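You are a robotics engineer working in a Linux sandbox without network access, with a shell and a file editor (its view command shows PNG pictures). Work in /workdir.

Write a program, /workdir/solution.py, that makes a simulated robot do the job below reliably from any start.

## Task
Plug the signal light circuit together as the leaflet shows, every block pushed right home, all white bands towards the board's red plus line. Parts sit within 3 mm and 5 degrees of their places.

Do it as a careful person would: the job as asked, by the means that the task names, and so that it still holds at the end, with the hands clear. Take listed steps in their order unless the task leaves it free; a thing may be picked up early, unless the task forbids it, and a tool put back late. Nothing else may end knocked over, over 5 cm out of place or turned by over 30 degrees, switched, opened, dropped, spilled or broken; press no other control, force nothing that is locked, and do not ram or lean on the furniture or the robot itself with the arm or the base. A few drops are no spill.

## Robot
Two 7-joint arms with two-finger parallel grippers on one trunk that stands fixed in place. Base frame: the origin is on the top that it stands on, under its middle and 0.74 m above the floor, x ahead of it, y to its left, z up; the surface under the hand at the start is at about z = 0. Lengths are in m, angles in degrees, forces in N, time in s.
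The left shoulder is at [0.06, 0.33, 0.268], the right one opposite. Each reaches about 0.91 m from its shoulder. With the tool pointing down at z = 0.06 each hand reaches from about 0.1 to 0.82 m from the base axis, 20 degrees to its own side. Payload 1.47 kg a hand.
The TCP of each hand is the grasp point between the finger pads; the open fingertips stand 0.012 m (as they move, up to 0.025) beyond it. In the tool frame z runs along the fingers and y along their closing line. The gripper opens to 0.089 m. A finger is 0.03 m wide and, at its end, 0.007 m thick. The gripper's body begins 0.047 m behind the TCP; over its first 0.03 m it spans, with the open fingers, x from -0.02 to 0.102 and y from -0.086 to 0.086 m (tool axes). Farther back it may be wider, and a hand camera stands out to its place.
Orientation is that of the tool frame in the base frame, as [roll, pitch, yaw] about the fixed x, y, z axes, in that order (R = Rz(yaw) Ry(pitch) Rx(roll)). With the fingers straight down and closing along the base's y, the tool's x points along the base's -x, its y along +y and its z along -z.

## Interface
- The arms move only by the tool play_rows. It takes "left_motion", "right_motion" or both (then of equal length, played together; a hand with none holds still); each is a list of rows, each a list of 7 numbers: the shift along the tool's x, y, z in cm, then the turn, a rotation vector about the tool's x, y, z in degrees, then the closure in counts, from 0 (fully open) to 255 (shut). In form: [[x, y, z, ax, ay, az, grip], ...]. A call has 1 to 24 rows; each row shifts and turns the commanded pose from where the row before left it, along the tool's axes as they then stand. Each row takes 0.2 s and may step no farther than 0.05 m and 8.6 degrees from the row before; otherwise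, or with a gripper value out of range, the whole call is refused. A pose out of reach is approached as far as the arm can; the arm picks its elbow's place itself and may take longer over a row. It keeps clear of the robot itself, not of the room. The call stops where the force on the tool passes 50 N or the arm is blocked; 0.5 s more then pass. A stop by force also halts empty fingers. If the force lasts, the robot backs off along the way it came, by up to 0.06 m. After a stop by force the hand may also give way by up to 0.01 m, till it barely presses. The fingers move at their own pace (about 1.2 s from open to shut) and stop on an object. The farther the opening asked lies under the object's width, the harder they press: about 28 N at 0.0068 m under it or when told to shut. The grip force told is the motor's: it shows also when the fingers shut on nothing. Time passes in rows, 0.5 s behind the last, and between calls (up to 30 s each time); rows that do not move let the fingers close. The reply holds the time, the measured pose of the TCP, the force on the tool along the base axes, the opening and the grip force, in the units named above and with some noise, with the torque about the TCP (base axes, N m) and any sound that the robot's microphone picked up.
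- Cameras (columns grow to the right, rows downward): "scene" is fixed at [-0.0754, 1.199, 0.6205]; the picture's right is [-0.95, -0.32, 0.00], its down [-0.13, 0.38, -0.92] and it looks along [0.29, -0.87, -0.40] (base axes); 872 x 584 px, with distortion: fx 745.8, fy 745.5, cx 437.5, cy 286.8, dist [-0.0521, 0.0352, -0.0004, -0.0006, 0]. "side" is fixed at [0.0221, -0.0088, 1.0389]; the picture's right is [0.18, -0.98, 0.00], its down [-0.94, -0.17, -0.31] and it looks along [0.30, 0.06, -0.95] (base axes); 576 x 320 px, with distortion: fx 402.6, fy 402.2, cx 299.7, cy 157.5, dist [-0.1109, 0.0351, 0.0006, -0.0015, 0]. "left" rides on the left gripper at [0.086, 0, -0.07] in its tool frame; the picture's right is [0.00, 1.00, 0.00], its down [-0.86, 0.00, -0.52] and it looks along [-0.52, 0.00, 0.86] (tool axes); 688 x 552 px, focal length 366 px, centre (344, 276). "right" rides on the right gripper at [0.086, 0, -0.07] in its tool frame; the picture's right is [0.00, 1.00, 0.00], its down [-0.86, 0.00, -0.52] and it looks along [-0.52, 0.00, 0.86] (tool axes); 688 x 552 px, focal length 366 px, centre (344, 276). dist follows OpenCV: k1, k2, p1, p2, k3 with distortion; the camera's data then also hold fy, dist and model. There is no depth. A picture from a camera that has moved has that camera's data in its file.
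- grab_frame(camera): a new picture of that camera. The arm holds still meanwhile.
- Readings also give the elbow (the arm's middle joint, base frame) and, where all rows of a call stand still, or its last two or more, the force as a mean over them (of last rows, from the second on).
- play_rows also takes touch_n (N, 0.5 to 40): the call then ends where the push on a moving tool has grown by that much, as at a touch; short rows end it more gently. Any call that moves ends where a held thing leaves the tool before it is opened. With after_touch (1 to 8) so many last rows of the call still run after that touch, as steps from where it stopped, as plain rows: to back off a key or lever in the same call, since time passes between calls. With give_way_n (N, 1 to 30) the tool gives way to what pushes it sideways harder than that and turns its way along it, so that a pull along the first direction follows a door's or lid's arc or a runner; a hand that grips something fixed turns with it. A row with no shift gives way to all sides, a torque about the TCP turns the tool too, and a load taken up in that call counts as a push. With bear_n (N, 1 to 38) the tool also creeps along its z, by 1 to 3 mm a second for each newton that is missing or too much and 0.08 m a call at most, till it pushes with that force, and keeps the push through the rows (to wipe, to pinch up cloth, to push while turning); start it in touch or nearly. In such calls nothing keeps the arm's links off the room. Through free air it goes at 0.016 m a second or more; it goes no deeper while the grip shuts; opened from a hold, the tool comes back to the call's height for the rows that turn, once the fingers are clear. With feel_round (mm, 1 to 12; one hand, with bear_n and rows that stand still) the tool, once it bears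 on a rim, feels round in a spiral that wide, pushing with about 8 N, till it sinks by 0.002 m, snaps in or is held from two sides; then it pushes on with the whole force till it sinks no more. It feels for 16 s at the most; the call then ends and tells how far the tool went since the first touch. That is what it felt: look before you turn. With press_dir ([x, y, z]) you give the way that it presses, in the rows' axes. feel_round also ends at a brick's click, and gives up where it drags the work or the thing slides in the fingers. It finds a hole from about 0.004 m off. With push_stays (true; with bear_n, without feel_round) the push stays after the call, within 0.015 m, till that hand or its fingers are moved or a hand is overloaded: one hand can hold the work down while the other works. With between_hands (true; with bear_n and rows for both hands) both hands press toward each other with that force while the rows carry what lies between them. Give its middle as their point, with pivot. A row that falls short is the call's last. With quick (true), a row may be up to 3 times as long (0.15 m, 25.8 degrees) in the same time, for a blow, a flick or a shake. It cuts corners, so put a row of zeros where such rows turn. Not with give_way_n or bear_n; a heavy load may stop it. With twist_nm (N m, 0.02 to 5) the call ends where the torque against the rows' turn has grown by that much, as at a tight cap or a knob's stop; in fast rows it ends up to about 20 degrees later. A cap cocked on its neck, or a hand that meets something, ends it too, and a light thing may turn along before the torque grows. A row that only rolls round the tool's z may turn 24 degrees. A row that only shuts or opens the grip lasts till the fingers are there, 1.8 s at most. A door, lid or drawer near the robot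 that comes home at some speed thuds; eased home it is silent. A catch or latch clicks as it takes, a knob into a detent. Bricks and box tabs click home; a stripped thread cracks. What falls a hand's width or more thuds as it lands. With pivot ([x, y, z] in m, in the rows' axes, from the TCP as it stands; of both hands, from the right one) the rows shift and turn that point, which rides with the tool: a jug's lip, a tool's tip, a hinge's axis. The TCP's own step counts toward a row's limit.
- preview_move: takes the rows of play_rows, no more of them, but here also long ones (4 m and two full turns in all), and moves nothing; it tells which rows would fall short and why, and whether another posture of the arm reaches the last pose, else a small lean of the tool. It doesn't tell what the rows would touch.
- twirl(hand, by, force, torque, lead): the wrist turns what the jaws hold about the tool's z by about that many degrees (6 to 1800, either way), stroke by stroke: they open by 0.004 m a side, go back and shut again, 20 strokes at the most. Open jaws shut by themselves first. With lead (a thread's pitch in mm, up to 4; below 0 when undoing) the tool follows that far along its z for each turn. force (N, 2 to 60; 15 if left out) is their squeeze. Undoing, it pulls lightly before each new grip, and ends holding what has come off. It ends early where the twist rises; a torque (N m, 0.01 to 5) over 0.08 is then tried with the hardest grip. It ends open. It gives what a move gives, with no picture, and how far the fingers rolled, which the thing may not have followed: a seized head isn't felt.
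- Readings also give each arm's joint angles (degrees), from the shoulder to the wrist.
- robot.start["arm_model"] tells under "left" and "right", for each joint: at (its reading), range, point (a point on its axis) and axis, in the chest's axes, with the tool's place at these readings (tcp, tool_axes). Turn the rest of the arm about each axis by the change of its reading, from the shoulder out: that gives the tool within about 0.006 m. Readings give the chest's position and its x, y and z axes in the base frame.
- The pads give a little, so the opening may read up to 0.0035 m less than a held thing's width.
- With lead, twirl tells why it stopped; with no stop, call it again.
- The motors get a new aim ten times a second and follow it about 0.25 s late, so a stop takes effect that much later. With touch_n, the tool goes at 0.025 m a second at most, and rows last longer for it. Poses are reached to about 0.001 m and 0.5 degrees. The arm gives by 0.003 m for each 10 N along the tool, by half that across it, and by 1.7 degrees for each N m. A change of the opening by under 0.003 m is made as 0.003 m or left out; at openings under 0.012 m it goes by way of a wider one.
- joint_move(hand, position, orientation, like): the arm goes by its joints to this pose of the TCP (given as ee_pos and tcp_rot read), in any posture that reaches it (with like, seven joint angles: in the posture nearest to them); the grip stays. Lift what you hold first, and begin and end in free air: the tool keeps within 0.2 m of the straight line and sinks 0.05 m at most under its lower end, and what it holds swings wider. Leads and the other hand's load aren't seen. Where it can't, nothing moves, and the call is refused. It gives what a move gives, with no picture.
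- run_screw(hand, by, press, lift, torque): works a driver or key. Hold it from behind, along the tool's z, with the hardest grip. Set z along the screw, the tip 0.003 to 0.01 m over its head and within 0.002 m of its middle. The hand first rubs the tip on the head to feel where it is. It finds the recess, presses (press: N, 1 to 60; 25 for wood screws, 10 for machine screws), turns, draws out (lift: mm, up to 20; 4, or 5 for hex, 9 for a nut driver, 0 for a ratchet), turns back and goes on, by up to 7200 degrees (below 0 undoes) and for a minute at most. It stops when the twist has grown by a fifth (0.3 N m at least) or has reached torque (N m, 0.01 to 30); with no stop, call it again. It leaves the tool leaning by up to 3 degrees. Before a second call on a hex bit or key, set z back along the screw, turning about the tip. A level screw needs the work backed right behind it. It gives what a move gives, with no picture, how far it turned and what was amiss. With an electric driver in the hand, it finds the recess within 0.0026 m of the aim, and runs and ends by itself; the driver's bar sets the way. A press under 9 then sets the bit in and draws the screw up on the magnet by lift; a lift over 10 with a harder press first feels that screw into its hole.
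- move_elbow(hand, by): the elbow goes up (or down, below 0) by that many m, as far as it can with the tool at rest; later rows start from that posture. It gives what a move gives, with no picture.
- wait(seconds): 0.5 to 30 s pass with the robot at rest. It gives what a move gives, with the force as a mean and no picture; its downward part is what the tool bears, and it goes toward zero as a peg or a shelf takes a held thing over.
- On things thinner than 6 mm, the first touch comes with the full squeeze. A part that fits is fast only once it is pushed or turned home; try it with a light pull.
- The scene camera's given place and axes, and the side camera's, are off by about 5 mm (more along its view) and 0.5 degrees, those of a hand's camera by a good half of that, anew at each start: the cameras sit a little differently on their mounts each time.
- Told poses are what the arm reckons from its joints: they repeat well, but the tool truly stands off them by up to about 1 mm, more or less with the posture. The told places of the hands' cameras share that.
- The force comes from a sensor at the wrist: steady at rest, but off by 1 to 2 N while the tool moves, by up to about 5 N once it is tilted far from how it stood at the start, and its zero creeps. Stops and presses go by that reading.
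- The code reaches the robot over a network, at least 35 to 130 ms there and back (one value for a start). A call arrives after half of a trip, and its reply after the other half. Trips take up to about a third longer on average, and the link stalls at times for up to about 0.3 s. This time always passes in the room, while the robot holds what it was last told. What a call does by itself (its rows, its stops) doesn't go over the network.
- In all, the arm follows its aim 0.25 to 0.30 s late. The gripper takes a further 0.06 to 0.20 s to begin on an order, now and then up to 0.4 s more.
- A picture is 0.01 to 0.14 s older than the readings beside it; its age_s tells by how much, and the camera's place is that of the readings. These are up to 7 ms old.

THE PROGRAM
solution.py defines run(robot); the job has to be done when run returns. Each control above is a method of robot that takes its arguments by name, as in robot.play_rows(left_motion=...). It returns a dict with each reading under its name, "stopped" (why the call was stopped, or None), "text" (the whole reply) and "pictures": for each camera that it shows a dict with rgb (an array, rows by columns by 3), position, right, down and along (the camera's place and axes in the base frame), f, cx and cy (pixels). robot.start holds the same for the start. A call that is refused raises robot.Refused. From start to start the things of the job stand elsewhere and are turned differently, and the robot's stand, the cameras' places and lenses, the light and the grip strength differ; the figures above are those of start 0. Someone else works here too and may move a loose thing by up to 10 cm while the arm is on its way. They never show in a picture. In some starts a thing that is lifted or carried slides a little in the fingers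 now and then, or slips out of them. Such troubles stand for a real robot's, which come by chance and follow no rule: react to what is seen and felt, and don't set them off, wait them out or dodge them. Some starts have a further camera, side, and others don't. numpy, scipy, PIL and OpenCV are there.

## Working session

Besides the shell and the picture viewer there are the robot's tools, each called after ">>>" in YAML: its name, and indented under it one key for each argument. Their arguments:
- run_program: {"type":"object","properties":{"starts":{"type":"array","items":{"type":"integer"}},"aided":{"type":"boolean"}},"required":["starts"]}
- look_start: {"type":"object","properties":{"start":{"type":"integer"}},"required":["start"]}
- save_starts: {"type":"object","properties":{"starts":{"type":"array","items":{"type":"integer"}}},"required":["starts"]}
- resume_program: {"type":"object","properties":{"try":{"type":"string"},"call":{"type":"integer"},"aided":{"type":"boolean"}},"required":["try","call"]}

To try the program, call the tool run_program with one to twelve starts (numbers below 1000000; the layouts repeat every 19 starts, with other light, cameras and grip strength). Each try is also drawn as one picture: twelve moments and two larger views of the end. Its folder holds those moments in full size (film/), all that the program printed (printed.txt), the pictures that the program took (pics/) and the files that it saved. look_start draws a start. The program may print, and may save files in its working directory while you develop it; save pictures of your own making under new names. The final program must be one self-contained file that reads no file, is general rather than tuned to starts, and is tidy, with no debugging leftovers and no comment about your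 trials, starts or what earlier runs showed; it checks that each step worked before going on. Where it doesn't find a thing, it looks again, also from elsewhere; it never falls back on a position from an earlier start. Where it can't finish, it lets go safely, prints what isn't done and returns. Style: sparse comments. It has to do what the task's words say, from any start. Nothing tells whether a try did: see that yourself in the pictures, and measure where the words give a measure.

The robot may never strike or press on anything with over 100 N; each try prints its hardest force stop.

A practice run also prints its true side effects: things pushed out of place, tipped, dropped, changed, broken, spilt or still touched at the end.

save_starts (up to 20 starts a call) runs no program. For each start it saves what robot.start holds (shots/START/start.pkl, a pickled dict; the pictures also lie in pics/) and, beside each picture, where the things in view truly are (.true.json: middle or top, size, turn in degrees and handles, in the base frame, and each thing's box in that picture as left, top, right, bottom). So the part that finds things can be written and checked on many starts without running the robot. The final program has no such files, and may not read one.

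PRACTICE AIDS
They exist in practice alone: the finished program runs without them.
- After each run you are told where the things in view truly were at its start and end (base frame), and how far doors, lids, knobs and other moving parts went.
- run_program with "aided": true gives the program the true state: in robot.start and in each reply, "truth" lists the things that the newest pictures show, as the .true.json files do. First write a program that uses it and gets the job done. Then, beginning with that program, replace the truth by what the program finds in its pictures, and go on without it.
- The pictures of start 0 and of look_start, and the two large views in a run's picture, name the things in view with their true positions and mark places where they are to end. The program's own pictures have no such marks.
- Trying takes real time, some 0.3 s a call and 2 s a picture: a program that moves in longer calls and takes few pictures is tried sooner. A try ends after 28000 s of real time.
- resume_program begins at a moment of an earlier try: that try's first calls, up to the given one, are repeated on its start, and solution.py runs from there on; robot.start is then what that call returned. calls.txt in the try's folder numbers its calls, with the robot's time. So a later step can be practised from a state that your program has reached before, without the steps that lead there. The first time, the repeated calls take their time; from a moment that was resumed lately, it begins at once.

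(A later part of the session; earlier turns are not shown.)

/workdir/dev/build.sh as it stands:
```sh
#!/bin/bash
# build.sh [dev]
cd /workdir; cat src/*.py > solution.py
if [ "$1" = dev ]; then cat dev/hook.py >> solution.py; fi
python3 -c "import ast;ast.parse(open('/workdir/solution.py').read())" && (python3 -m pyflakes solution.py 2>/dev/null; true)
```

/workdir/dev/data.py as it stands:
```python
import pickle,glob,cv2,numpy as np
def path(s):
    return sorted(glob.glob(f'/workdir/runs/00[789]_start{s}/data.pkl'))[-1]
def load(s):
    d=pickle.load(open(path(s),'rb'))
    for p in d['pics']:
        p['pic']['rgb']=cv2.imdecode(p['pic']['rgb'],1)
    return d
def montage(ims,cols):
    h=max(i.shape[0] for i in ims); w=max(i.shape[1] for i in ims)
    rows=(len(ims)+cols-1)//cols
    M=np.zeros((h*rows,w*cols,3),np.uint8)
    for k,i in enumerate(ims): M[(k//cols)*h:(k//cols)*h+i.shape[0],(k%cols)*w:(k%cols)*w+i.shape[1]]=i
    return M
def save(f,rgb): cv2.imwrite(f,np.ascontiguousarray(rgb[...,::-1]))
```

```bash
cd /workdir && cat src/40_world.py
```

```text
# ---------------------------------------------------------------- where things are

MAP_STEP = 0.003
MAP = patch((0.3, 0), 0.6, MAP_STEP)[:, 100:-95]
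# A block at rest: upright, on either side or on either end.
RESTS = np.array([flat_pose(0, 0, z, yaw) @ turn(axis, angle) for yaw in range(0, 360, 15) for axis, angle, z in
                  (("x", 0, 0), ("y", 90, 0.0105), ("y", -90, 0.0105), ("x", 90, 0.018), ("x", -90, 0.018))])


def mosaic(views, colour, height):
    """How well each place of the map, at this height, fits the colour: from -1 to 1, 0 where unseen."""
    total, count = np.zeros((2,) + MAP.shape[:2], np.float32)
    for view in views:
        pixels = view.project(MAP + (0, 0, height))
        seen = view.sample(view.open, pixels)
        total += seen * (view.sample(view.fits, pixels, CHANNEL[colour]) / 127.5 - 1)
        count += seen
    return total / np.maximum(count, 1)


def find_slab(field, half, height, yaws, rim=0.018):
    """The pose of the rectangle in which the field is high, with a low rim round it."""
    best = (-np.inf, None)
    for yaw in yaws:
        local = np.abs(patch((0, 0), math.hypot(*half) + rim, MAP_STEP) @ turn("z", yaw)[:3, :3])
        out = np.maximum(local[..., 0] - half[0], local[..., 1] - half[1])
        _, score, _, (u, v) = cv2.minMaxLoc(cv2.filter2D(field, -1, (2.0 * (out < 0) - (out < rim)).astype(np.float32),
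                                                         borderType=cv2.BORDER_CONSTANT))
        best = max(best, (score, flat_pose(*MAP[v, u, :2], height, yaw)), key=lambda b: b[0])
    return best[1]


def over(T, half, points, margin=0.0):
    return (np.abs(apply(inverse(T), points)[..., :2]) < half[:2] + margin).all(-1)


def showing(views, point):
    """The pictures that show the point, nearest first."""
    around = point + grid(*[(-0.008, 0.008)] * 3)
    return sorted((view for view in views if view.shows(around).any()),
                  key=lambda view: np.linalg.norm(view.pose[:3, 3] - point) + 0.3 * (1 - view.shows(around).mean()))


def print_misses(found, board):
    return np.concatenate([(view.project(apply(board, marks[:, :3])) - marks[:, 3:]).ravel() for view, marks in found])


class Block:
    def __init__(self, kind, T):
        self.kind, self.shape, self.pose = kind, BLOCKS[kind], T
        self.slot, self.home = None, False

    @property
    def middle(self):
        return apply(self.pose, self.shape.middle[None])[0]

    def boxes(self):
        return [box.moved(self.pose) for box in self.shape.boxes]

    def balls(self, T):
        return np.array([[*(T @ box.frame)[:3, 3], np.linalg.norm(box.half) * 0.9] for box in self.shape.boxes])


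class World:
    """What is known of the board, the racks, the leaflet and the blocks."""

    def __init__(self):
        self.fixtures, self.leaflet, self.blocks, self.held = {}, None, [], []

    @property
    def board(self):
        return self.fixtures["board"]

    def fixture_boxes(self):
        return [FIXTURES[name].boxes[0].moved(T) for name, T in self.fixtures.items()]

    def leaflet_box(self):
        return Box(self.leaflet @ turn("y", 30), (-0.003, -0.22, 0), (0.1, 0.22, 0.31))

    def obstacles(self, but=None):
        if self.leaflet is None:
            return [Box(shift(0.40) @ turn("y", 30), (0, -1, 0), (0.2, 1, 0.31))]
        return [self.leaflet_box(), *self.fixture_boxes(),
                *(block.shape.bounds.moved(block.pose) for block in self.blocks if block is not but)]

    def surroundings(self, point, but=None):
        """All that fingers could meet near this point."""
        near = [block for block in self.blocks if block is not but and np.linalg.norm(block.middle - point) < 0.16]
        boxes = [box for box in (*self.fixture_boxes(), *ROOM, *STAND, *FEET) if box.distance(point) < 0.2]
        return [self.leaflet_box(), *boxes, *(box for block in near for box in block.boxes())]

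    def walls(self, point, but):
        """The surroundings of a block's middle, without what it lies on."""
        return [box for box in self.surroundings(point, but) if box.corners()[:, 2].max() > point[2] - 0.007]

    def move_board(self, T):
        for block in self.blocks:
            if block.slot is not None:
                block.pose = T @ inverse(self.board) @ block.pose
        self.fixtures["board"] = T

    def track_board(self, views, screens=()):
        """Fit the board's pose to its printed marks. Returns whether the board is about where it was."""
        screens, begin = [*screens, *self.screens()], self.board
        expected = sum(view.clear_of(begin, mark, screens) for view in views for mark in LANDMARKS)
        found = [(view, view.landmarks(begin, 0.005, screens)) for view in views]

        def moved(x):
            return begin @ flat_pose(x[0] * MM, x[1] * MM, 0, x[2])

        def misses(x):
            return np.r_[x * (0.7, 0.7, 3), print_misses(found, moved(x))]

        x = least_squares(misses, np.zeros(3), loss="soft_l1").x
        if (np.abs(misses(x)[3:]) < 2).sum() / 2 < 0.4 * expected - 1:
            return False
        self.move_board(moved(x))
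        return True

    def screens(self, but=None):
        return self.fixture_boxes() + [box for block in self.blocks if block is not but for box in block.boxes()[:2]]

    def find_board(self, views):
        shape = FIXTURES["board"]
        field = mosaic(views, "white", BOARD_TOP)
        T = find_slab(field, shape.boxes[0].half[:2], BOARD_TOP, range(0, 180, 3))
        T = refine(shape, views, T, (5, 5, 0, 0, 0, 2))
        line = grid(np.linspace(-0.125, 0.095, 60), np.linspace(0.072, 0.087, 10), [0])

        def red_line(T):
            return sum(view.sample(view.fits, view.project(apply(T, line)), CHANNEL["red"]).mean() for view in views)

        T = max(T, T @ turn("z", 180), key=red_line)
        if sum(len(view.landmarks(T, 0.007)) for view in views) < 8:
            return False
        self.move_board(T)
        return True

    def find_racks(self, views):
        for colour in ("black", "navy"):
            shape = FIXTURES[colour]
            T = find_slab(mosaic(views, colour, RACK_TOP), shape.boxes[0].half[:2], RACK_TOP, range(0, 180, 4))
            self.fixtures[colour] = refine(shape, views, T, (4, 4, 0, 0, 0, 2))

    def find_leaflet(self, views):
        field = mosaic(views, "paper", 0)
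        for name, T in self.fixtures.items():
            field[over(T, FIXTURES[name].boxes[0].half, MAP, 0.012)] = -0.3
        field[MAP[..., 0] < 0.33] = -1
        self.leaflet = find_slab(field, (0.05, 0.21), 0, range(-30, 31, 2), 0.025) @ shift(-0.05)

    def calibrate(self, views):
        """Fit the board's pose and the cameras' mounts to the printed marks. Returns whether they agree."""
        arms = list({view.arm.name: view.arm for view in views}.values())
        spread = np.array([0.003, 0.003, 0.006, 0.006, 0.006, 0.006])
        begin = self.board

        def assume(x):
            self.fixtures["board"] = begin @ flat_pose(x[0] * MM, x[1] * MM, 0, x[2])
            for arm, error in zip(arms, x[3:].reshape(-1, 6)):
                arm.camera_error = twist(error * spread)

        def misses(x):
            assume(x)
            return np.r_[x[3:], print_misses(found, self.board)]

        x = np.zeros(3 + 6 * len(arms))
        for reach in (0.008, 0.003):
            found = [(view, view.landmarks(self.board, reach, self.screens())) for view in views]
            x = least_squares(misses, x, loss="soft_l1").x
            assume(x)
        near = [view.arm for view, marks in found if len(marks) >= 6 and view.told[2, 3] < 0.25]
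        if min(near.count(arm) for arm in arms) < 2 or np.median(np.abs(print_misses(found, self.board))) > 0.6:
            assume(0 * x)
            return False
        blank = apply(self.board, grid((-0.061, 0.005, 0.066), np.linspace(-0.07, 0.07, 15), [0]))
        for arm in arms:
            greys = np.vstack([view.picture[tuple(view.project(blank[view.shows(blank)]).astype(int).T[::-1])]
                               for view in views if view.arm is arm])
            grey = np.median(greys[greys.max(1) < 240], 0)
            arm.gains = grey.mean() / grey
        for view in views:
            view.develop()
        return True

    def supports(self):
        return [(None, None)] + [(T, FIXTURES[name].boxes[0].half) for name, T in self.fixtures.items()]

    def missing(self, kind):
        return KINDS.count(kind) - sum(block.kind == kind for block in self.blocks + self.held)

    def spare(self, kind):
        return [block for block in self.blocks if block.kind == kind and not block.slot]

    def at(self, slot):
        return next((block for block in self.blocks if block.slot == slot), None)

    def done(self, slot):
        return self.at(slot) is not None and self.at(slot).home

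    def in_reach(self, point):
        return (0 < point[0] < 0.62 and abs(point[1]) < 0.55 and math.hypot(point[0] - 0.06, abs(point[1]) - 0.33) > 0.07
                and self.leaflet_box().distance(point * (1, 1, 0) + (0, 0, 0.002)) > 0)

    def rest_poses(self, shape, view, pixel):
        """Poses at rest in which the block's mark would show at this pixel."""
        marks = apply(RESTS, shape.mark_middle[None])[:, 0]
        eye, ray, found = view.pose[:3, 3], view.ray(pixel), []
        for top, half in self.supports():
            lift = np.where(RESTS[:, 2, 2] > 0.5, 0.018, 0) if top is None else top[2, 3]
            placed = RESTS.copy()
            placed[:, :3, 3] += eye + np.outer((marks[:, 2] + lift - eye[2]) / ray[2], ray) - marks
            middles = apply(placed, shape.middle[None])[:, 0]
            if top is None:
                borne = ~np.any([over(*support, middles, -0.004) for support in self.supports()[1:]], 0)
            else:
                borne = over(top, half, middles)
            found += list(placed[borne])
        return np.array(found)

    def spots(self, shape, views):
        """Pictures and pixels at which the mark of such a block may show, best first."""
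        found, channel = [], CHANNEL[shape.mark_colour]
        for view in views:
            size = view.f * 0.55 * np.median(shape.boxes[shape.mark].half) / (view.pose[2, 3] - 0.02)
            inner, outer = (cv2.blur(cv2.blur(view.fits[channel], (k, k)), (k, k)).astype(np.float32)
                            for k in (int(2.5 * size) | 1, int(9 * size) | 1))
            field = cv2.GaussianBlur(inner - 1.3 * outer, (0, 0), 1.5)
            v, u = np.nonzero((field == cv2.dilate(field, np.ones((int(5 * size) | 1,) * 2))) & (field > 30))
            found += [(field[y, x], view, np.array([x, y], float)) for x, y in zip(u, v)]
        return [(view, pixel) for _, view, pixel in sorted(found, key=lambda f: -f[0]) if view.ray(pixel)[2] < -0.3]

    def best_rest(self, shape, views, poses):
        """The best fit that can be reached from these poses by sliding and turning on the level."""
        screens, pick = self.screens(), slice(None, None, 3)
        nudges = np.array([shift(*d) for d in 0.5 * np.median(shape.boxes[shape.mark].half) * grid((-1, 0, 1), (-1, 0, 1))])
        poses, scores = nudges[:, None] @ poses, 0
        for view in views:
            weight, channel = view.sight(shape, poses[4], pick)
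            scores += np.array([(weight * view.evidence(shape.points[pick], row, channel)).sum(1) for row in poses])
        starts = [poses[scores[:, k].argmax(), k] for k in np.argsort(-scores.max(0))[:5]]
        if max(Match(shape, views, T, screens).edges for T in starts[:3]) < 0.08:
            return None
        matches = [Match(shape, views, refine(shape, views, T, (2, 2, 0, 0, 0, 6), None, screens, 3, 60), screens)
                   for T in starts]
        T = max(matches, key=lambda m: m.score).pose
        return self.settle(shape, views, T, screens)

    def settle(self, shape, views, T, screens):
        """Fit a loose block, and let it lean where several pictures agree that it does."""
        level = Match(shape, views, refine(shape, views, T, (1.5, 1.5, 0, 0, 0, 4), None, screens), screens)
        if level.shown < 1.5 or level.edges < 0.15:
            return level
        free = Match(shape, views, refine(shape, views, level.pose, (2, 2, 2.5, 6, 6, 3), None, screens, 9), screens)
        hooked = T[2, 2] > 0.7 and T[2, 3] < RACK_TOP - MM
        return free if hooked or free.score > level.score * 1.15 and gap(free.pose, level.pose)[1] > 5 else level

    def racked(self, kind, views):
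        shape, screens = BLOCKS[kind], self.screens()
        for rack, (x, y) in itertools.product(("black", "navy"), RACK_SLOTS):
            T = self.fixtures[rack] @ shift(x, y)
            near = showing(views, T[:3, 3] + (0, 0, 0.02))[:4]
            match = max((Match(shape, near, T @ turn("z", flip), screens) for flip in (0, 180)[:1 + banded(kind)]),
                        key=lambda m: m.score)
            if match.mark > 0.25 and match.body > 0.4:
                yield Match(shape, near, refine(shape, near, match.pose, (1, 1, 0, 0, 0, 0), None, screens, 4), screens)

    def loose(self, kind, views):
        shape, wanted = BLOCKS[kind], self.missing(kind)
        taken, tries = [box for block in self.blocks for box in block.boxes()[:2]], 0
        for view, pixel in self.spots(shape, views):
            ray = view.ray(pixel)
            line = view.pose[:3, 3] + np.outer((np.linspace(0.01, 0.05, 9) - view.pose[2, 3]) / ray[2], ray)
            if not self.in_reach(line[0]) or any(box.distance(line).min() < 0.002 for box in taken):
                continue
            poses = self.rest_poses(shape, view, pixel)
            near = [view] + [other for other in showing(views, line[2]) if other is not view][:3]
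            match, tries = self.best_rest(shape, near, poses) if len(poses) else None, tries + 1
            if match and match.likely:
                yield match
                if match.sure:
                    taken += Block(kind, match.pose).boxes()[:2]
                    wanted -= 1
            if wanted == 0 or tries > 20:
                return

    def find_blocks(self, views):
        """Add the blocks that are not known and that these pictures show."""
        for search in (self.racked, self.loose):
            found = [(match, kind) for kind in BLOCKS if self.missing(kind) for match in search(kind, views)]
            for match, kind in sorted(found, key=lambda f: -f[0].rate):
                block = Block(kind, match.pose)
                if (match.likely and self.missing(kind)
                        and all(np.linalg.norm(other.middle - block.middle) > 0.017 for other in self.blocks)):
                    self.blocks.append(block)

    def find_again(self, view, block):
        """Fit a block at rest to one near picture. Returns False if it should show there and does not."""
        shape, screens, T = block.shape, self.screens(block), block.pose
        for spread in ((), (5, 5, 0, 0, 0, 10)):
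            if spread:
                T = refine(shape, [view], block.pose, spread, None, screens, 6, 240)
            match = Match(shape, [view], refine(shape, [view], T, (1.5, 1.5, 0, 0, 0, 3), None, screens), screens)
            if match.sure:
                break
        if match.likely:
            block.pose = match.pose
        return match.likely or match.shown < 0.5

    def seat_height(self, views, block):
        """How far a plugged block stands above the board, or None if it does not show."""
        shape, screens = block.shape, self.screens(block)
        match = Match(shape, views, refine(shape, views, block.pose, (0, 0, 2.5, 0, 0, 0), None, screens), screens)
        return match.pose[2, 3] - BOARD_TOP if match.likely else None
```

```bash
cd /workdir && cat src/50_grips.py
```

```text
# ---------------------------------------------------------------- choosing how to take a block

# The tool's pose is in the block's frame. A block is held to "plug" it in, to "pass" it on or to "shift" it.
Grip = namedtuple("Grip", "cost use tool width opening")
Pick = namedtuple("Pick", "cost arm block grip way")
USE_COST = {"plug": 0.0, "pass": 1.5, "shift": 4.0}
AWKWARD = 3.8


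def contact(shape, axis):
    """The width of a block along this axis, and the points of its middle plane behind which pads can bear."""
    body = shape.boxes[0]
    if axis == 2:
        level = shape.bounds.frame[2, 3]
        return 2 * shape.bounds.half[2], np.array([(x, y, level) for x in (-0.002, 0.002) for y in (-0.0115, 0.0115)])
    spans = [[0] if a == axis else np.linspace(-h, h, 9) * 0.9 for a, h in enumerate(body.half)]
    return 2 * body.half[axis], grid(*spans) + shape.middle


def face_grip(flip):
    """The plain grip from above, on the two broad faces."""
    return Grip(0.0, "plug", shift(z=0.004 + tip_depth(0.021)) @ turn("z", 90 + flip) @ TOOL_DOWN, 0.021, 0.033)


def end_grip(T):
    """The plain grip from above on the two ends of a lying block, with the camera over the pins."""
    side = np.sign(T[2, 0])
    axes = np.array([(0, 0, -1), (0, -side, 0), (-side, 0, 0)]).T
    return Grip(0.0, "pass", pose((side * 0.017, 0, 0.008), axes), 0.036, 0.048)


def leaves_room(tools, least=0.0015):
    """Which grips on a block's ends leave room for the other hand's face grip."""
    taker = face_grip(0)
    return gripper_gap(tools, 0.036, [box.moved(taker.tool) for box in gripper_boxes(taker.opening)]) > least


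def grips(block, boxes):
    """For each way in which the open fingers get round the block, the best grip."""
    up, found = block.pose[2, :3], []
    for axis, angle, flip in itertools.product(range(3), range(0, 360, 15), (1, -1)):
        across = flip * np.eye(3)[axis]
        along = np.roll([0, math.cos(math.radians(angle)), math.sin(math.radians(angle))], axis)
        lean = math.degrees(math.acos(np.clip(-along @ up, -1, 1)))
        if lean > 50 or abs(up[axis]) > 0.6:
            continue
        axes = np.array([np.cross(across, along), across, along]).T
        width, points = contact(block.shape, axis)
        ends = points.mean(0) + grid(np.arange(-15, 16, 3), [0], (13, 10, 7, 5, 2, -1, -4)) * MM @ axes.T
        tools = np.array([pose(end - along * tip_depth(width), axes) for end in ends])
        on_pad = (points - ends[:, None]) @ axes
        share = ((np.abs(on_pad[..., 0]) < 0.0145) & (on_pad[..., 2] < -0.0005)).mean(1)
        cost = 1 - share + 0.3 * (lean / 30) ** 2 + 15 * np.abs(on_pad[..., 0].mean(1))
        use, usable = "shift", share > (0.99 if axis == 2 else 0.22)
        if axis < 2 and along[2] < -0.7:
            use, cost = "plug", cost + 3 * (1 + along[2]) + 1.2 * axis
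            usable &= ends[:, 2] - 0.015 * abs(axes[2, 0]) > 0.0035
        elif axis == 1 and axes[2, 0] < -0.8 and along[2] > -0.3:
            use = "pass"
            usable &= leaves_room(tools)
        tools, options = tools[usable], []
        for margin, extra in ((0.006, 0), (0.004, 0.05), (0.0025, 0.5)) if len(tools) else ():
            opening = min(width + 2 * margin, FULL_WIDTH)
            room = np.minimum(*(gripper_gap(block.pose @ tools, w, boxes) for w in (opening, width + 0.005)))
            total = np.where(room > 0.0014, cost[usable] + extra + 300 * np.maximum(0, 0.0024 - room), np.inf)
            options.append(Grip(total.min() + USE_COST[use], use, tools[total.argmin()], width, opening))
        found += sorted((grip for grip in options if np.isfinite(grip.cost)), key=lambda grip: grip.cost)[:1]
    return found


def presses(block):
    """Poses of the shut fingertips on the back of a lying block, the flat ones first."""
    back = flat_pose(*block.middle + (0, 0, 0.0105), math.degrees(math.atan2(*block.pose[1::-1, 1])))
    for lean, along, heading in itertools.product((0, 15, -15, 30, -30, 42, -42, 52, -52), (0, 0.005, -0.005), (0, 180, 90, 270)):
        yield (back @ shift(along) @ turn("z", heading) @ turn("y", lean)
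               @ shift(-0.015 * np.sign(lean), 0, tip_depth(0)) @ TOOL_DOWN)


def raised(tool, load=None):
    """The pose straight above, at which the fingers and what they hold can travel."""
    balls = gripper_balls(0.03) if load is None else np.vstack([gripper_balls(0.03), load])
    return shift(z=max(0.02, TRAVEL_HEIGHT - (apply(tool, balls[:, :3])[:, 2] - balls[:, 3]).min())) @ tool


def cheapest(options):
    return min((option for option in options if option), key=lambda option: option[0], default=None)


class Planner:
    def __init__(self, mover, world):
        self.mover, self.world = mover, world
        self.arms = list(mover.arms.values())
        self.tried = []

    def doubt(self, tool):
        """A pose of the tool that has been tried in vain counts as dearer."""
        return 1.5 * sum(gap(tool, T)[0] < 0.01 and gap(tool, T)[1] < 10 for T in self.tried)

    def way_in(self, arm, tool, opening):
        near = tool @ shift(z=-0.03)
        return self.mover.reach(arm, [raised(near), near, tool], opening)

    def way_down(self, arm, block, tool, width, places):
        """The cost and the way of putting the block at the easiest of these places, and that place."""
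        load, options = block.balls(inverse(tool)), []
        for T in places:
            if gripper_gap((T @ tool)[None], width + 0.008, self.world.surroundings(T[:3, 3], block))[0] > 0.0005:
                way = self.mover.reach(arm, [raised(T @ tool, load), T @ tool], width, load)
                options.append(way and (way.cost + self.doubt(T @ tool), way, T))
        return cheapest(options)

    def seats(self, block, slot):
        return [self.world.board @ flat_pose(*slot, 0, flip) for flip in ((0,) if banded(block.kind) else (0, 180))]

    def pick(self, blocks, slot, uses=tuple(USE_COST)):
        """The cheapest of all ways to take one of these blocks."""
        options = [(grip.cost + self.doubt(block.pose @ grip.tool), block, grip) for block in blocks
                   for grip in grips(block, self.world.surroundings(block.middle)) if grip.use in uses]
        best = None
        for (cost, block, grip), arm in itertools.product(sorted(options, key=lambda option: option[0]), self.arms):
            if best and cost > best.cost:
                break
            way = self.way_in(arm, block.pose @ grip.tool, grip.opening)
            if way and grip.use == "plug":
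                then = self.way_down(arm, block, grip.tool, grip.width, self.seats(block, slot))
            elif way and grip.use == "shift":
                then = self.free_spot(arm, block, grip.tool, grip.width, block.pose)
            else:
                then = way and (0.0,)
            best = cheapest([best, then and Pick(cost + way.cost + then[0], arm, block, grip, way)])
        return best

    def passable(self, block, T):
        """Whether a block that lay at T could be taken by its ends."""
        grip = end_grip(T)
        return (gripper_gap((T @ grip.tool)[None], grip.opening, self.world.walls(T[:3, 3], block))[0] > 0.003
                and any(way and way.cost < 1 for way in (self.way_in(arm, T @ grip.tool, grip.opening) for arm in self.arms)))

    def slides(self, block, walls):
        """Free straight paths, as moves of the whole, that take a lying block to where it is passable; best first."""
        middle, grip = block.middle, end_grip(block.pose)
        steps = grid(*[np.arange(-8, 9) * 0.014] * 2, [0], [0], [0], np.radians((0, -20, 20, -40, 40)))
        for top, half in self.world.supports()[1:]:
            if over(top, half, middle[None])[0]:
                steps = steps[over(top, half, middle + steps[:, :3], -0.012)]
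        room = gripper_gap(pose(middle) @ twist(steps) @ pose(-middle) @ block.pose @ grip.tool, grip.opening, walls)
        effort = np.linalg.norm(steps * (1, 1, 0, 0, 0, 0.06), axis=1) + 6 * np.maximum(0, 0.010 - room)
        for k in np.argsort(effort):
            path = pose(middle) @ twist(np.linspace(0, steps[k], 12)) @ pose(-middle)
            if room[k] > 0.003 and steps[k].any():
                gaps = box_gaps(path @ block.pose, block.shape.boxes, walls).min(1)
                if gaps.min() > min(gaps[0] - 0.0005, 0.002) and self.passable(block, path[-1] @ block.pose):
                    yield path

    def drag(self, block):
        """An arm and its way that slide a lying block into the open by the fingertips on its back."""
        if abs(block.pose[2, 0]) < 0.97:
            return None
        walls = self.world.walls(block.middle, block)
        tools = [tool for tool in sorted(presses(block), key=self.doubt) if gripper_gap(tool[None], 0, walls)[0] > 0.002]
        options = ((arm, tool, self.mover.reach(arm, [raised(tool), tool], 0)) for tool in tools for arm in self.arms)
        options = list(itertools.islice((option for option in options if option[2]), 12))
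        for path in itertools.islice(self.slides(block, walls), 12):
            best = None
            for rank, (arm, tool, way) in enumerate(options):
                if (path[-1, 0, 0] > 0.99 or tool[2, 2] < -0.99) and gripper_gap(path @ tool, 0, walls).min() > 0.002:
                    way = self.mover.reach(arm, [*way.poses, path[-1] @ tool], 0)
                    best = cheapest([best, way and Pick(way.cost + 0.1 * rank, arm, block, None, way)])
            if best:
                return best
        return None

    def free_spot(self, arm, block, tool, width, T):
        """Where to lay a block that is now at T. One held by its faces is stood on its pins, to tip over."""
        others = [*self.world.obstacles(block), *STAND, *FEET]
        upright = abs(tool[0, 1]) > 0.7
        rests = RESTS[(np.abs(RESTS[:, 2, 2 if upright else 0]) > 0.9) & ((RESTS @ tool)[:, 2, 2] < -0.6)]
        spots = grid(np.arange(0.15, 0.43, 0.02), np.arange(-0.36, 0.37, 0.02), [0.01])
        spots = spots[np.min([box.distance(spots) for box in others], 0) > 0.042]
        places = np.array([shift(x, y) @ rest for x, y, _ in spots for rest in rests]).reshape(-1, 4, 4)
        if not len(places):
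            return None
        fingers = np.vstack([box.corners() for box in gripper_boxes(width)[:6:5]])
        places[:, 2, 3] -= np.minimum(apply(places, block.shape.bounds.corners())[..., 2].min(1),
                                      apply(places @ tool, fingers)[..., 2].min(1) - 0.002)
        places = places[box_gaps(places, [block.shape.bounds], others)[:, 0] > 0.022]
        turned = np.linalg.norm(places[:, :3, :3] - T[:3, :3], axis=(1, 2))
        effort = 5 * np.linalg.norm(places[:, :3, 3] - T[:3, 3], axis=1) + 0.1 * turned + 3 * np.abs(places[:, 1, 3])
        for place in places[np.argsort(effort)][:90:3]:
            down = self.way_down(arm, block, tool, width, [place])
            if down and (upright or self.passable(block, place)):
                return down
        return None

    def meeting(self, giver, tool, takes):
        """Where the hands meet in a V: cost, the giver's way, the taker's way and which of these grips it uses."""
        taker, side, best = self.mover.other(giver), SIDE[giver.name], None
        for x, z, tilt, yaw in ((0.32, 0.22, 45, 0), (0.30, 0.24, 30, 0), (0.28, 0.26, 45, 25), (0.28, 0.26, 45, -25)):
            T = flat_pose(x, 0, z, yaw) @ turn("x", side * tilt) @ turn("z", -90 * side * np.sign(tool[0, 2]))
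            give = self.mover.reach(giver, [T @ tool, T @ tool @ shift(z=-0.07)], 0.046)
            for grip in takes if give else ():
                take = self.mover.reach(taker, [T @ grip.tool @ shift(z=-back) for back in (0.075, 0.03, 0)], grip.opening)
                best = cheapest([best, take and (grip.cost + give.cost + take.cost + self.doubt(T @ tool), give, take, grip)])
            if best and best[0] < 1.5:
                break
        return best

    def passing(self, giver, slot):
        taker, block, takes = self.mover.other(giver), giver.block, []
        for grip in (face_grip(0), face_grip(180)):
            then = self.way_down(taker, block, grip.tool, grip.width, self.seats(block, slot))
            takes += [grip._replace(cost=then[0])] if then else []
        return self.meeting(giver, inverse(giver.hold), takes)

    def showing(self, holder):
        return self.meeting(self.mover.other(holder), end_grip(turn("y", -90)).tool, [face_grip(0), face_grip(180)])
```

```bash
cd /workdir && cat src/60_job.py
```

```text
# ---------------------------------------------------------------- the job

# Where a hand's camera looks from: x, y towards its own side, z, and the turn of the tool about the vertical.
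SURVEY = ((0.19, 0.10, 0.31, 0), (0.19, 0.32, 0.31, 0), (0.35, 0.32, 0.31, 0), (0.35, 0.10, 0.31, 0))
FURTHER = ((0.33, 0.04, 0.27, 150), (0.33, 0.22, 0.27, 180), (0.33, 0.42, 0.27, -150), (0.26, 0.36, 0.27, 60),
           (0.27, 0.20, 0.25, 0), (0.30, 0.0, 0.25, -30))
PIN = 0.015
ATTEMPTS = 14


def squared(tool, grip, T):
    """The pose in the tool's frame of a block at T, once the pads have squared it."""
    error = inverse(tool) @ T @ grip.tool
    return twist([error[0, 3], 0, error[2, 3], 0, rotvec(error[:3, :3])[1], 0]) @ inverse(grip.tool)


def standing(arm):
    """How far above the board the block in this hand is."""
    return (arm.pose @ arm.hold)[2, 3] - BOARD_TOP


class Job:
    def __init__(self, robot):
        self.robot, self.world = robot, World()
        self.mover = Mover(robot, self.world.obstacles)
        self.planner = Planner(self.mover, self.world)
        self.arms = list(self.mover.arms.values())
        self.calibrated = self.surveyed = False

    # Looking

    def look(self, arm):
        self.mover.rest()
        other = self.mover.other(arm)
        screens = [box.moved(other.pose) for box in gripper_boxes(other.width)]
        return View(self.robot.grab_frame(camera=arm.name)["pictures"][arm.name], arm, screens)

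    def look_from(self, arm, tools):
        views = []
        for tool in tools:
            try:
                self.mover.visit(arm, tool)
            except NoWay:
                continue
            views.append(self.look(arm))
            views[-1].screens += [box for holder in self.arms for box in holder.held_boxes()]
        return views

    def look_round(self, places):
        views = []
        for arm in self.arms:
            if arm.block is None and arm.closure:
                self.mover.set_width(arm, FULL_WIDTH + 0.002)
            side, eye = SIDE[arm.name], turn("y", 15) @ TOOL_DOWN @ pose(-arm.mount[:3, 3])
            views += self.look_from(arm, [flat_pose(x, side * y, z, side * yaw) @ eye for x, y, z, yaw in places])
        return views

    def over_board(self, yaws):
        return [flat_pose(*self.world.board[:2, 3], 0.145, yaw) @ TOOL_DOWN @ shift(-0.02) for yaw in yaws]

    def survey(self, kind):
        """Find the board, the racks, the leaflet and the loose blocks afresh."""
        world = self.world
        views = self.look_round(SURVEY)
        if not world.find_board(views):
            views = self.look_round(FURTHER)
            if not world.find_board(views):
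                raise Trouble("the board was not found")
        world.blocks = [block for block in world.blocks if block.slot]
        world.find_leaflet(views)
        if not self.calibrated:
            near = [view for arm in self.arms for view in self.look_from(arm, self.over_board((60, 180, -60)))]
            self.calibrated = world.calibrate(views + near)
        if not self.calibrated or not world.track_board(views):
            raise Trouble("the pictures of the board do not agree")
        world.find_racks(views)
        world.find_leaflet(views)
        world.find_blocks(views)
        if not world.spare(kind) and not world.held:
            world.find_blocks(views + self.look_round(FURTHER))
        self.surveyed = True

    def check_grip(self, arm):
        if arm.block and abs(arm.width - arm.grip.width) > 0.004:
            kind = arm.block.kind
            self.world.held.remove(arm.block)
            arm.block = None
            raise Trouble(f"the {kind} is not in the {arm.name} hand")

    def check_hold(self, arm, views):
        """See how the block sits between the pads. One picture tells only how far it has sunk."""
        self.check_grip(arm)
        shape, T = arm.block.shape, arm.pose @ arm.hold
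        for scale, count in ((1, 240), (0.25, 120)):
            spread, axes = ((0, 0, 4, 0, 0, 0), None) if len(views) == 1 else ((4, 0, 4, 0, 10, 0), arm.pose[:3, :3])
            T = refine(shape, views, T, scale * np.array(spread), axes, (), 6, count)
        arm.hold = inverse(arm.pose) @ T

    def inspect(self, arm):
        """Show the block's pins to the other hand's camera."""
        viewer, plan = self.mover.other(arm), self.planner.showing(arm)
        if plan:
            _, watch, show, _ = plan
            self.mover.visit(arm, show.poses[-1], show.postures[-1])
            if self.mover.travel(viewer, watch.poses[-1], watch.postures[-1]):
                self.check_hold(arm, [self.look(viewer), self.look(arm)])

    # Handling

    def hover(self, pick):
        """Go above the block and see that it is still there."""
        arm, block, way = pick.arm, pick.block, pick.way
        self.planner.tried.append(way.poses[-1 if pick.grip else 1])
        self.mover.set_width(arm, pick.grip.opening if pick.grip else 0)
        self.mover.visit(arm, way.poses[0], way.postures[0], way.postures[1:])
        before = block.pose
        if not self.world.find_again(self.look(arm), block) or gap(before, block.pose)[0] > 0.004:
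            raise Trouble(f"the {block.kind} is not where it was")

    def close_on(self, arm, block, grip):
        tool = block.pose @ grip.tool
        self.mover.creep_to(arm, tool @ shift(z=-0.03), touch_n=6)
        self.mover.must_slide(arm, arm.aim @ shift(z=0.03), 0.01, touch_n=6)
        hold = squared(arm.pose, grip, block.pose)
        self.mover.set_width(arm, 0)
        if abs(arm.width - grip.width) > 0.003:
            self.mover.set_width(arm, grip.opening)
            raise Trouble(f"the {arm.name} hand did not get hold of the {block.kind}")
        arm.block, arm.grip, arm.hold = block, grip, hold

    def take(self, pick):
        self.hover(pick)
        self.close_on(pick.arm, pick.block, pick.grip)
        self.world.blocks.remove(pick.block)
        self.world.held.append(pick.block)

    def lift(self, arm):
        self.mover.must_slide(arm, raised(arm.aim, arm.load), 0.015)
        self.check_grip(arm)

    def let_go(self, arm, T, slot=None):
        block, arm.block = arm.block, None
        self.mover.set_width(arm, arm.grip.width + 0.008)
        self.world.held.remove(block)
        self.world.blocks.append(block)
        block.pose, block.slot = T, slot
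        self.lift(arm)

    def carry(self, arm, way):
        self.mover.visit(arm, way.poses[0], way.postures[0], way.postures[1:])
        self.check_grip(arm)

    def drag(self, pick):
        arm, block, before = pick.arm, pick.block, pick.block.pose
        self.hover(pick)
        begin, end = (block.pose @ inverse(before) @ T for T in pick.way.poses[1:])
        self.mover.creep_to(arm, shift(z=0.005) @ begin, touch_n=6)
        if self.mover.slide(arm, shift(z=-0.009) @ arm.aim, 0.003, touch_n=3):
            raise Trouble(f"the fingertips did not meet the {block.kind}")
        self.mover.slide(arm, end @ inverse(begin) @ arm.aim, 0.003, bear_n=8, press_dir=(-begin[2, :3]).tolist())
        arm.aim, block.pose = arm.pose, end @ inverse(begin) @ block.pose
        self.lift(arm)
        if not self.world.find_again(self.look(arm), block):
            raise Trouble(f"the {block.kind} did not follow the fingertips")

    def fetch(self, kind, slot):
        blocks = self.world.spare(kind)
        pick = self.planner.pick(blocks, slot)
        drag = (pick is None or pick.cost > AWKWARD) and cheapest(self.planner.drag(block) for block in blocks)
        if drag:
            self.drag(drag)
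        elif pick:
            self.take(pick)
            self.lift(pick.arm)
        else:
            raise Trouble(f"there is no way to take the {kind}" if blocks else f"the {kind} was not found")

    def put_down(self, arm):
        block = arm.block
        down = self.planner.free_spot(arm, block, inverse(arm.hold), arm.grip.width, arm.pose @ arm.hold)
        if down is None:
            raise Trouble(f"there is no place to put the {block.kind} down")
        _, way, place = down
        self.carry(arm, way)
        self.mover.slide(arm, shift(z=-0.002) @ way.poses[-1], 0.01, touch_n=4)
        self.let_go(arm, place)
        self.surveyed = abs(place[2, 0]) > 0.9 and self.world.find_again(self.look(arm), block)

    def hand_over(self, giver, slot):
        taker, block = self.mover.other(giver), giver.block
        plan = self.planner.passing(giver, slot)
        if plan is None:
            return self.put_down(giver)
        _, give, take, grip = plan
        self.planner.tried.append(give.poses[0])
        self.mover.set_width(taker, grip.opening)
        self.carry(giver, give)
        if not self.mover.travel(taker, take.poses[0], take.postures[0]):
            raise NoWay(f"the {taker.name} arm found no way to the other hand")
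        self.check_hold(giver, [self.look(giver), self.look(taker)])
        if not leaves_room(inverse(giver.hold)[None], -0.003)[0]:
            return self.put_down(giver)
        block.pose = giver.pose @ giver.hold
        try:
            self.close_on(taker, block, grip)
        except Trouble:
            self.mover.slide(taker, take.poses[0], 0.01, touch_n=10)
            raise
        giver.block = None
        self.mover.set_width(giver, 0.046)
        self.mover.must_slide(giver, giver.aim @ shift(z=-0.07), 0.01, touch_n=10)
        self.check_hold(taker, [self.look(giver), self.look(taker)])

    def plug(self, arm, slot):
        block, world = arm.block, self.world
        down = self.planner.way_down(arm, block, inverse(arm.hold), arm.grip.width, self.planner.seats(block, slot))
        if down is None:
            return self.put_down(arm)
        _, way, seat = down
        seat = inverse(world.board) @ seat
        self.planner.tried.append(way.poses[-1])
        self.carry(arm, way)
        view = self.look(arm)
        self.check_hold(arm, [view])
        if not world.track_board([view], arm.held_boxes()):
            raise Trouble("the board is not where it was")
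        seat = world.board @ seat
        self.mover.creep_to(arm, shift(z=PIN + 0.003) @ seat @ inverse(arm.hold), touch_n=6)
        self.mover.slide(arm, shift(z=-0.010) @ arm.aim, 0.003, touch_n=8)
        if standing(arm) > PIN - 0.004 or not self.push_home(arm, seat, slot):
            self.lift(arm)
            self.inspect(arm)

    def push_home(self, arm, seat, slot):
        """Push till the block snaps in, and let go. Returns False, still holding it, if the pins are not going in."""
        block, snapped = arm.block, False
        for force in (22, 32):
            self.mover.slide(arm, shift(z=-max(standing(arm), 0) - force / 2500) @ arm.aim, 0.003, touch_n=force)
            snapped |= "snap" in self.mover.text
            if snapped and standing(arm) < 0.0015 or not snapped and standing(arm) > 0.009:
                break
        self.mover.slide(arm, pose(arm.pose[:3, 3], arm.aim[:3, :3]))
        self.check_grip(arm)
        if not snapped and standing(arm) > 0.009:
            return False
        self.let_go(arm, seat, slot)
        height = self.world.seat_height([self.look(arm)], block)
        if height is None and not snapped:
            self.world.blocks.remove(block)
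            raise Trouble(f"the {block.kind} is not in its place")
        block.home = height is None or height < 0.0012
        return True

    def press_again(self, block):
        slot, seat = block.slot, block.pose
        pick = self.planner.pick([block], slot, ("plug",))
        if pick is None:
            raise Trouble(f"there is no way to press on the {block.kind}")
        block.slot = None
        self.take(pick)
        if not self.push_home(pick.arm, seat, slot):
            self.lift(pick.arm)

    # The steps

    def advance(self, kind, slot):
        """Do the next thing that this step needs."""
        arm, placed = next((arm for arm in self.arms if arm.block), None), self.world.at(slot)
        if not self.surveyed:
            self.survey(kind)
        elif arm is None:
            self.press_again(placed) if placed else self.fetch(kind, slot)
        elif arm.block.kind != kind or arm.grip.use == "shift":
            self.put_down(arm)
        elif arm.grip.use == "pass":
            self.hand_over(arm, slot)
        else:
            self.plug(arm, slot)

    def recover(self):
        """Get the hands up and find out what they hold."""
        self.mover.rest()
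        for arm in self.arms:
            if arm.block and abs(arm.width - arm.grip.width) > 0.004:
                self.world.held.remove(arm.block)
                arm.block, self.surveyed = None, False
            goal = raised(arm.aim, arm.load)
            if goal[2, 3] - arm.aim[2, 3] > 0.021:
                self.mover.slide(arm, goal, 0.01, touch_n=25)

    def do_step(self, kind, slot):
        self.planner.tried.clear()
        for _ in range(ATTEMPTS):
            if self.world.done(slot):
                break
            try:
                self.advance(kind, slot)
            except Trouble as trouble:
                print(f"Starting afresh: {trouble}.")
                self.surveyed &= isinstance(trouble, NoWay)
                self.recover()
        return self.world.done(slot)

    def run(self):
        for arm in self.arms:
            x, _, z = arm.aim[:3, 3]
            self.mover.slide(arm, shift(min(-0.03, 0.33 - x), 0, min(-0.01, 0.25 - z)) @ arm.aim, 0.04)
        for kind, *slot in CIRCUIT:
            if not self.do_step(kind, slot):
                print(f"Not done: the {kind}.")
                return
        print("The circuit is complete.")


def run(robot):
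    Job(robot).run()
```

```bash
cd /workdir && dev/build.sh dev && wc -l solution.py && cat dev/v_hold.py dev/lib.py
```

```text
1809 solution.py
import sys; sys.path.insert(0,'/workdir/dev')
from lib import *
import data
ns=build(); globals().update(ns)
ims=[]
for spec in sys.argv[1:]:
    run,idx=spec.split(':'); R=records(run)
    for i in map(int,idx.split(',')):
        v,w,arms=revive(ns,R[i]); a=next(a for a in arms.values() if a.kind)
        ims.append(crop(ns,v,BLOCKS[a.kind],[a.pose@a.hold],r=95,sc=3,text=f'{run} {i}'))
data.save('/tmp/m.png',data.montage(ims,3))
import glob,pickle,numpy as np,sys,json
def build(parts=None):
    ns={}
    for f in sorted(glob.glob('/workdir/src/*.py')):
        if parts and not any(p in f for p in parts): continue
        exec(compile(open(f).read(),f,'exec'),ns)
    return ns
class Fake:
    """kinematic stand-in"""
    class Refused(Exception): pass
    def __init__(s,start,ns=None):
        s.start=pickle.load(open(f'/workdir/shots/{start}/start.pkl','rb'))
        s.start['truth']=json.load(open(f'/workdir/shots/{start}/pics/000_scene.true.json'))['things']
        s.ns=ns; s.log=[]; s.t=0
        if ns: s.arms={h:ns['Arm'](h,s.start) for h in ('left','right')}
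    def reply(s,text=''):
        from scipy.spatial.transform import Rotation as R
        r=dict(stopped=None,text=text,time=s.t)
        for h,a in s.arms.items():
            r[h+'_ee_pos']=a.pose[:3,3]; r[h+'_tcp_rot']=R.from_matrix(a.pose[:3,:3]).as_euler('xyz',degrees=True)
            r[h+'_joint angles']=np.degrees(a.q); r[h+'_contact_force']=np.zeros(3); r[h+'_gripper_width']=a.width
        return r
    def joint_move(s,hand,position,orientation,like):
        from scipy.spatial.transform import Rotation as R
        a=s.arms[hand]; s.t+=1.5+np.abs(np.radians(like)-a.q).max()*0.8; a.q=np.radians(like); a.pose=s.ns['pose'](position,R.from_euler('xyz',orientation,degrees=True).as_matrix())
        s.log.append((hand,'joint',np.round(like))); return s.reply()
    def play_rows(s,left_motion=None,right_motion=None,**o):
        text=''
        for h,rows in (('left',left_motion),('right',right_motion)):
            if rows is None: continue
            a=s.arms[h]
            for r in rows:
                a.pose=a.pose@s.ns['twist'](np.r_[np.array(r[:3])/100,np.radians(r[3:6])])
                Q,ok=a.solve(a.pose,a.q[None]); a.q=Q[0]; a.width=max(0.021,0.0893-0.000352*r[6])
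                if not ok[0]: text='short'
            s.t+=0.5+0.2*len(rows); s.log.append((h,'rows',len(rows)))
        return s.reply(text)
    def grab_frame(s,camera): return dict(pictures={camera:dict(rgb=np.zeros((4,4,3),np.uint8))},truth=s.start['truth'])
class StubArm:
    def __init__(s,name): s.name=name; s.camera_error=np.eye(4); s.gains=np.ones(3); s.width=0.0887
def views_of(ns,d,arms=None):
    arms=arms or {h:StubArm(h) for h in ('left','right')}
    vs=[]
    for p in d['pics']:
        a=arms[p['hand']]; a.width=p['width']; a.pose=p['pose']; a.mount=ns['CAMERA_MOUNT']; v=ns['View'](p['pic'],a); v.rgb=p['pic']['rgb']; v.tag=p['tag']; vs.append(v)
    return arms,vs
def draw(ns,im,view,shape,T,col=(0,255,255),sc=1,off=(0,0)):
    import cv2
    keep,w,ch,_=ns['exposed'](shape,view,T,())
    keep=keep[shape.edge[keep]|(shape.part[keep]==shape.mark)&(shape.mark>0)]
    uv=(view.project(ns['apply'](T,shape.points[keep]))-off+0.5)*sc-0.5
    for u,v in uv: cv2.circle(im,(int(u*8),int(v*8)),4,col,-1,cv2.LINE_AA,3)

def calibrated(ns,s):
    import data,os
    d=data.load(s); f=f'/tmp/calib{s}.pkl'; w=ns['World']()
    if not os.path.exists(f):
        arms,vs=views_of(ns,d); sv=[v for v in vs if v.tag=='survey']
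        w.find_board(sv); w.calibrate(vs); w.find_racks(sv); w.find_leaflet(sv)
        pickle.dump((arms,w.fixtures,w.leaflet),open(f,'wb'))
    arms,w.fixtures,w.leaflet=pickle.load(open(f,'rb'))
    arms,vs=views_of(ns,d,arms)
    return d,w,arms,vs
def centre_of(ns,kind,T):
    top={'battery':64,'link':30}.get(kind,36 if 'light' in kind else 29)
    return ns['apply'](T,np.array([[0,0,(top-15)/2000]]))[0]

def records(run):
    out=[]
    with open(glob.glob(f'/workdir/runs/{run}*/views.pkl')[0],'rb') as f:
        while True:
            try: out.append(pickle.load(f))
            except (EOFError,pickle.UnpicklingError): return out
def revive(ns,r):
    import cv2
    arms={}
    for h,d in r['arms'].items():
        a=arms[h]=StubArm(h); a.__dict__.update(d)
    a=arms[r['hand']]; o=arms['left' if r['hand']=='right' else 'right']
    v=ns['View'](dict(rgb=cv2.imdecode(r['png'],1),f=r['f'],cx=r['centre'][0]+0.5,cy=r['centre'][1]+0.5),a,[b.moved(o.pose) for b in ns['gripper_boxes'](o.width)])
    v.rgb=v.picture
    w=ns['World'](); w.fixtures,w.leaflet=r['fixtures'],r['leaflet']
    for k,T,slot in r['blocks']:
        b=ns['Block'](k,T); b.slot=slot; w.blocks.append(b)
    return v,w,arms
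def crop(ns,v,shape,Ts,r=60,sc=4,gamma=0.7,text=''):
    import cv2
    c=v.project(ns['apply'](Ts[0],shape.middle[None]))[0].astype(int)
    c=np.clip(c,0,(v.width,v.height))
    im=cv2.copyMakeBorder(v.rgb,r,r,r,r,0)[c[1]:c[1]+2*r,c[0]:c[0]+2*r]
    im=cv2.resize((255*(im/255.)**gamma).astype(np.uint8),None,fx=sc,fy=sc,interpolation=cv2.INTER_CUBIC)
    for T,col in zip(Ts,((0,255,255),(255,0,255),(255,255,0))): draw(ns,im,v,shape,T,col,sc,c-r)
    cv2.putText(im,text,(3,14),0,0.45,(255,0,0),1)
    return im
```

>>> run_program:
  starts: [0,3]
  aided: true

```text
start 0: the program ran to its end; ended at 633 s after 429 calls; force stops 0; side effects: none; picture: runs/015_start0/film.png
truly, at the start (base frame, m): plug-in board middle [0.365, 0.12, 0.014], turned -94.0 degrees; battery block middle [0.261, -0.17, 0.047], turned -89.0 degrees; fuse block middle [0.335, 0.397, 0.029], turned -90.0 degrees; link block middle [0.358, -0.22, 0.011], turned 110.0 degrees; green button block middle [0.277, 0.397, 0.029], turned -90.0 degrees; resistor block middle [0.393, 0.333, 0.029], turned -90.0 degrees; green light block middle [0.376, -0.104, 0.033], turned -89.0 degrees; red button block middle [0.45, -0.186, 0.011], turned -55.0 degrees; resistor block middle [0.23, -0.041, 0.011], turned -129.0 degrees; red light block middle [0.212, 0.338, 0.011], turned -117.0 degrees; yellow button block middle [0.318, -0.105, 0.029], turned -89.0 degrees; resistor block middle [0.335, 0.333, 0.029], turned -90.0 degrees; yellow light block middle [0.483, 0.402, 0.011], turned -27.0 degrees; black block rack middle [0.335, 0.365, 0.011], turned -90.0 degrees; signal circuit leaflet middle [0.598, 0.066, 0.133], turned -92.0 degrees; blue block rack middle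 [0.318, -0.137, 0.011], turned -89.0 degrees
truly, at the end (base frame, m): plug-in board middle [0.365, 0.12, 0.014], turned -94.0 degrees; battery block middle [0.32, 0.219, 0.053], turned -94.0 degrees; fuse block middle [0.371, 0.216, 0.035], turned -94.0 degrees; link block middle [0.424, 0.212, 0.036], turned -94.0 degrees; green button block middle [0.315, 0.15, 0.035], turned -94.0 degrees; resistor block middle [0.367, 0.146, 0.035], turned -94.0 degrees; green light block middle [0.419, 0.143, 0.039], turned -94.0 degrees; red button block middle [0.311, 0.089, 0.035], turned -94.0 degrees; resistor block middle [0.359, 0.024, 0.035], turned -94.0 degrees; red light block middle [0.414, 0.082, 0.039], turned -94.0 degrees; yellow button block middle [0.307, 0.028, 0.035], turned 86.0 degrees; resistor block middle [0.363, 0.085, 0.035], turned -94.0 degrees; yellow light block middle [0.41, 0.021, 0.039], turned -94.0 degrees; black block rack middle [0.335, 0.365, 0.011], turned -90.0 degrees; signal circuit leaflet middle [0.598, 0.066, 0.133], turned -92.0 degrees; blue block rack middle [0.318, -0.137, 0.011], turned -89.0 degrees
The circuit is complete.

start 3: the program ran to its end; ended at 511 s after 346 calls; force stops 0; side effects: none; picture: runs/015_start3/film.png
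truly, at the start (base frame, m): plug-in board middle [0.335, -0.03, 0.014], turned -90.0 degrees; battery block middle [0.228, -0.282, 0.01], turned 94.0 degrees; fuse block middle [0.351, 0.248, 0.029], turned -95.0 degrees; link block middle [0.34, -0.293, 0.029], turned -89.0 degrees; green button block middle [0.165, 0.267, 0.011], turned 39.0 degrees; resistor block middle [0.404, 0.179, 0.029], turned -95.0 degrees; green light block middle [0.396, -0.228, 0.033], turned -89.0 degrees; red button block middle [0.398, -0.292, 0.029], turned -89.0 degrees; resistor block middle [0.147, -0.221, 0.011], turned 94.0 degrees; red light block middle [0.22, 0.171, 0.011], turned 105.0 degrees; yellow button block middle [0.338, -0.229, 0.029], turned -89.0 degrees; resistor block middle [0.346, 0.184, 0.029], turned -95.0 degrees; yellow light block middle [0.409, 0.243, 0.033], turned 85.0 degrees; blue block rack middle [0.339, -0.261, 0.011], turned -89.0 degrees; signal circuit leaflet middle [0.598, -0.046, 0.133], turned -90.0 degrees; black block rack middle [0.349, 0.216, 0.011], turned -95.0 degrees
truly, at the end (base frame, m): plug-in board middle [0.335, -0.03, 0.014], turned -90.0 degrees; battery block middle [0.228, -0.282, 0.01], turned 94.0 degrees; fuse block middle [0.351, 0.248, 0.029], turned -95.0 degrees; link block middle [0.34, -0.293, 0.029], turned -89.0 degrees; green button block middle [0.179, 0.269, 0.011], turned 39.0 degrees; resistor block middle [0.335, -0.004, 0.035], turned -90.0 degrees; green light block middle [0.387, -0.004, 0.039], turned -90.0 degrees; red button block middle [0.398, -0.292, 0.029], turned -89.0 degrees; resistor block middle [0.147, -0.221, 0.011], turned 94.0 degrees; red light block middle [0.22, 0.171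, 0.011], turned 105.0 degrees; yellow button block middle [0.338, -0.229, 0.029], turned -89.0 degrees; resistor block middle [0.346, 0.184, 0.029], turned -95.0 degrees; yellow light block middle [0.409, 0.243, 0.033], turned 85.0 degrees; black block rack middle [0.349, 0.216, 0.011], turned -95.0 degrees; orange t-shirt middle [0.289, 0.547, 0.031], its own corners (two of the hem, then the upper outer ends) [[0.321, 0.558, 0.009], [0.295, 0.565, 0.001], [0.231, 0.633, 0.001], [0.316, 0.447, 0.002]], the middle of its top edge [0.245, 0.53, 0.002], 21% lying open
Starting afresh: the right hand did not get to its goal.
Starting afresh: the right arm found no way.
Starting afresh: the right arm found no way.
Starting afresh: the right hand did not get to its goal.
Starting afresh: the left arm was stopped on its way.
Starting afresh: the right hand did not get to its goal.
Starting afresh: the right hand did not get to its goal.
Starting afresh: the right hand did not get to its goal.
Not done: the green button.
```

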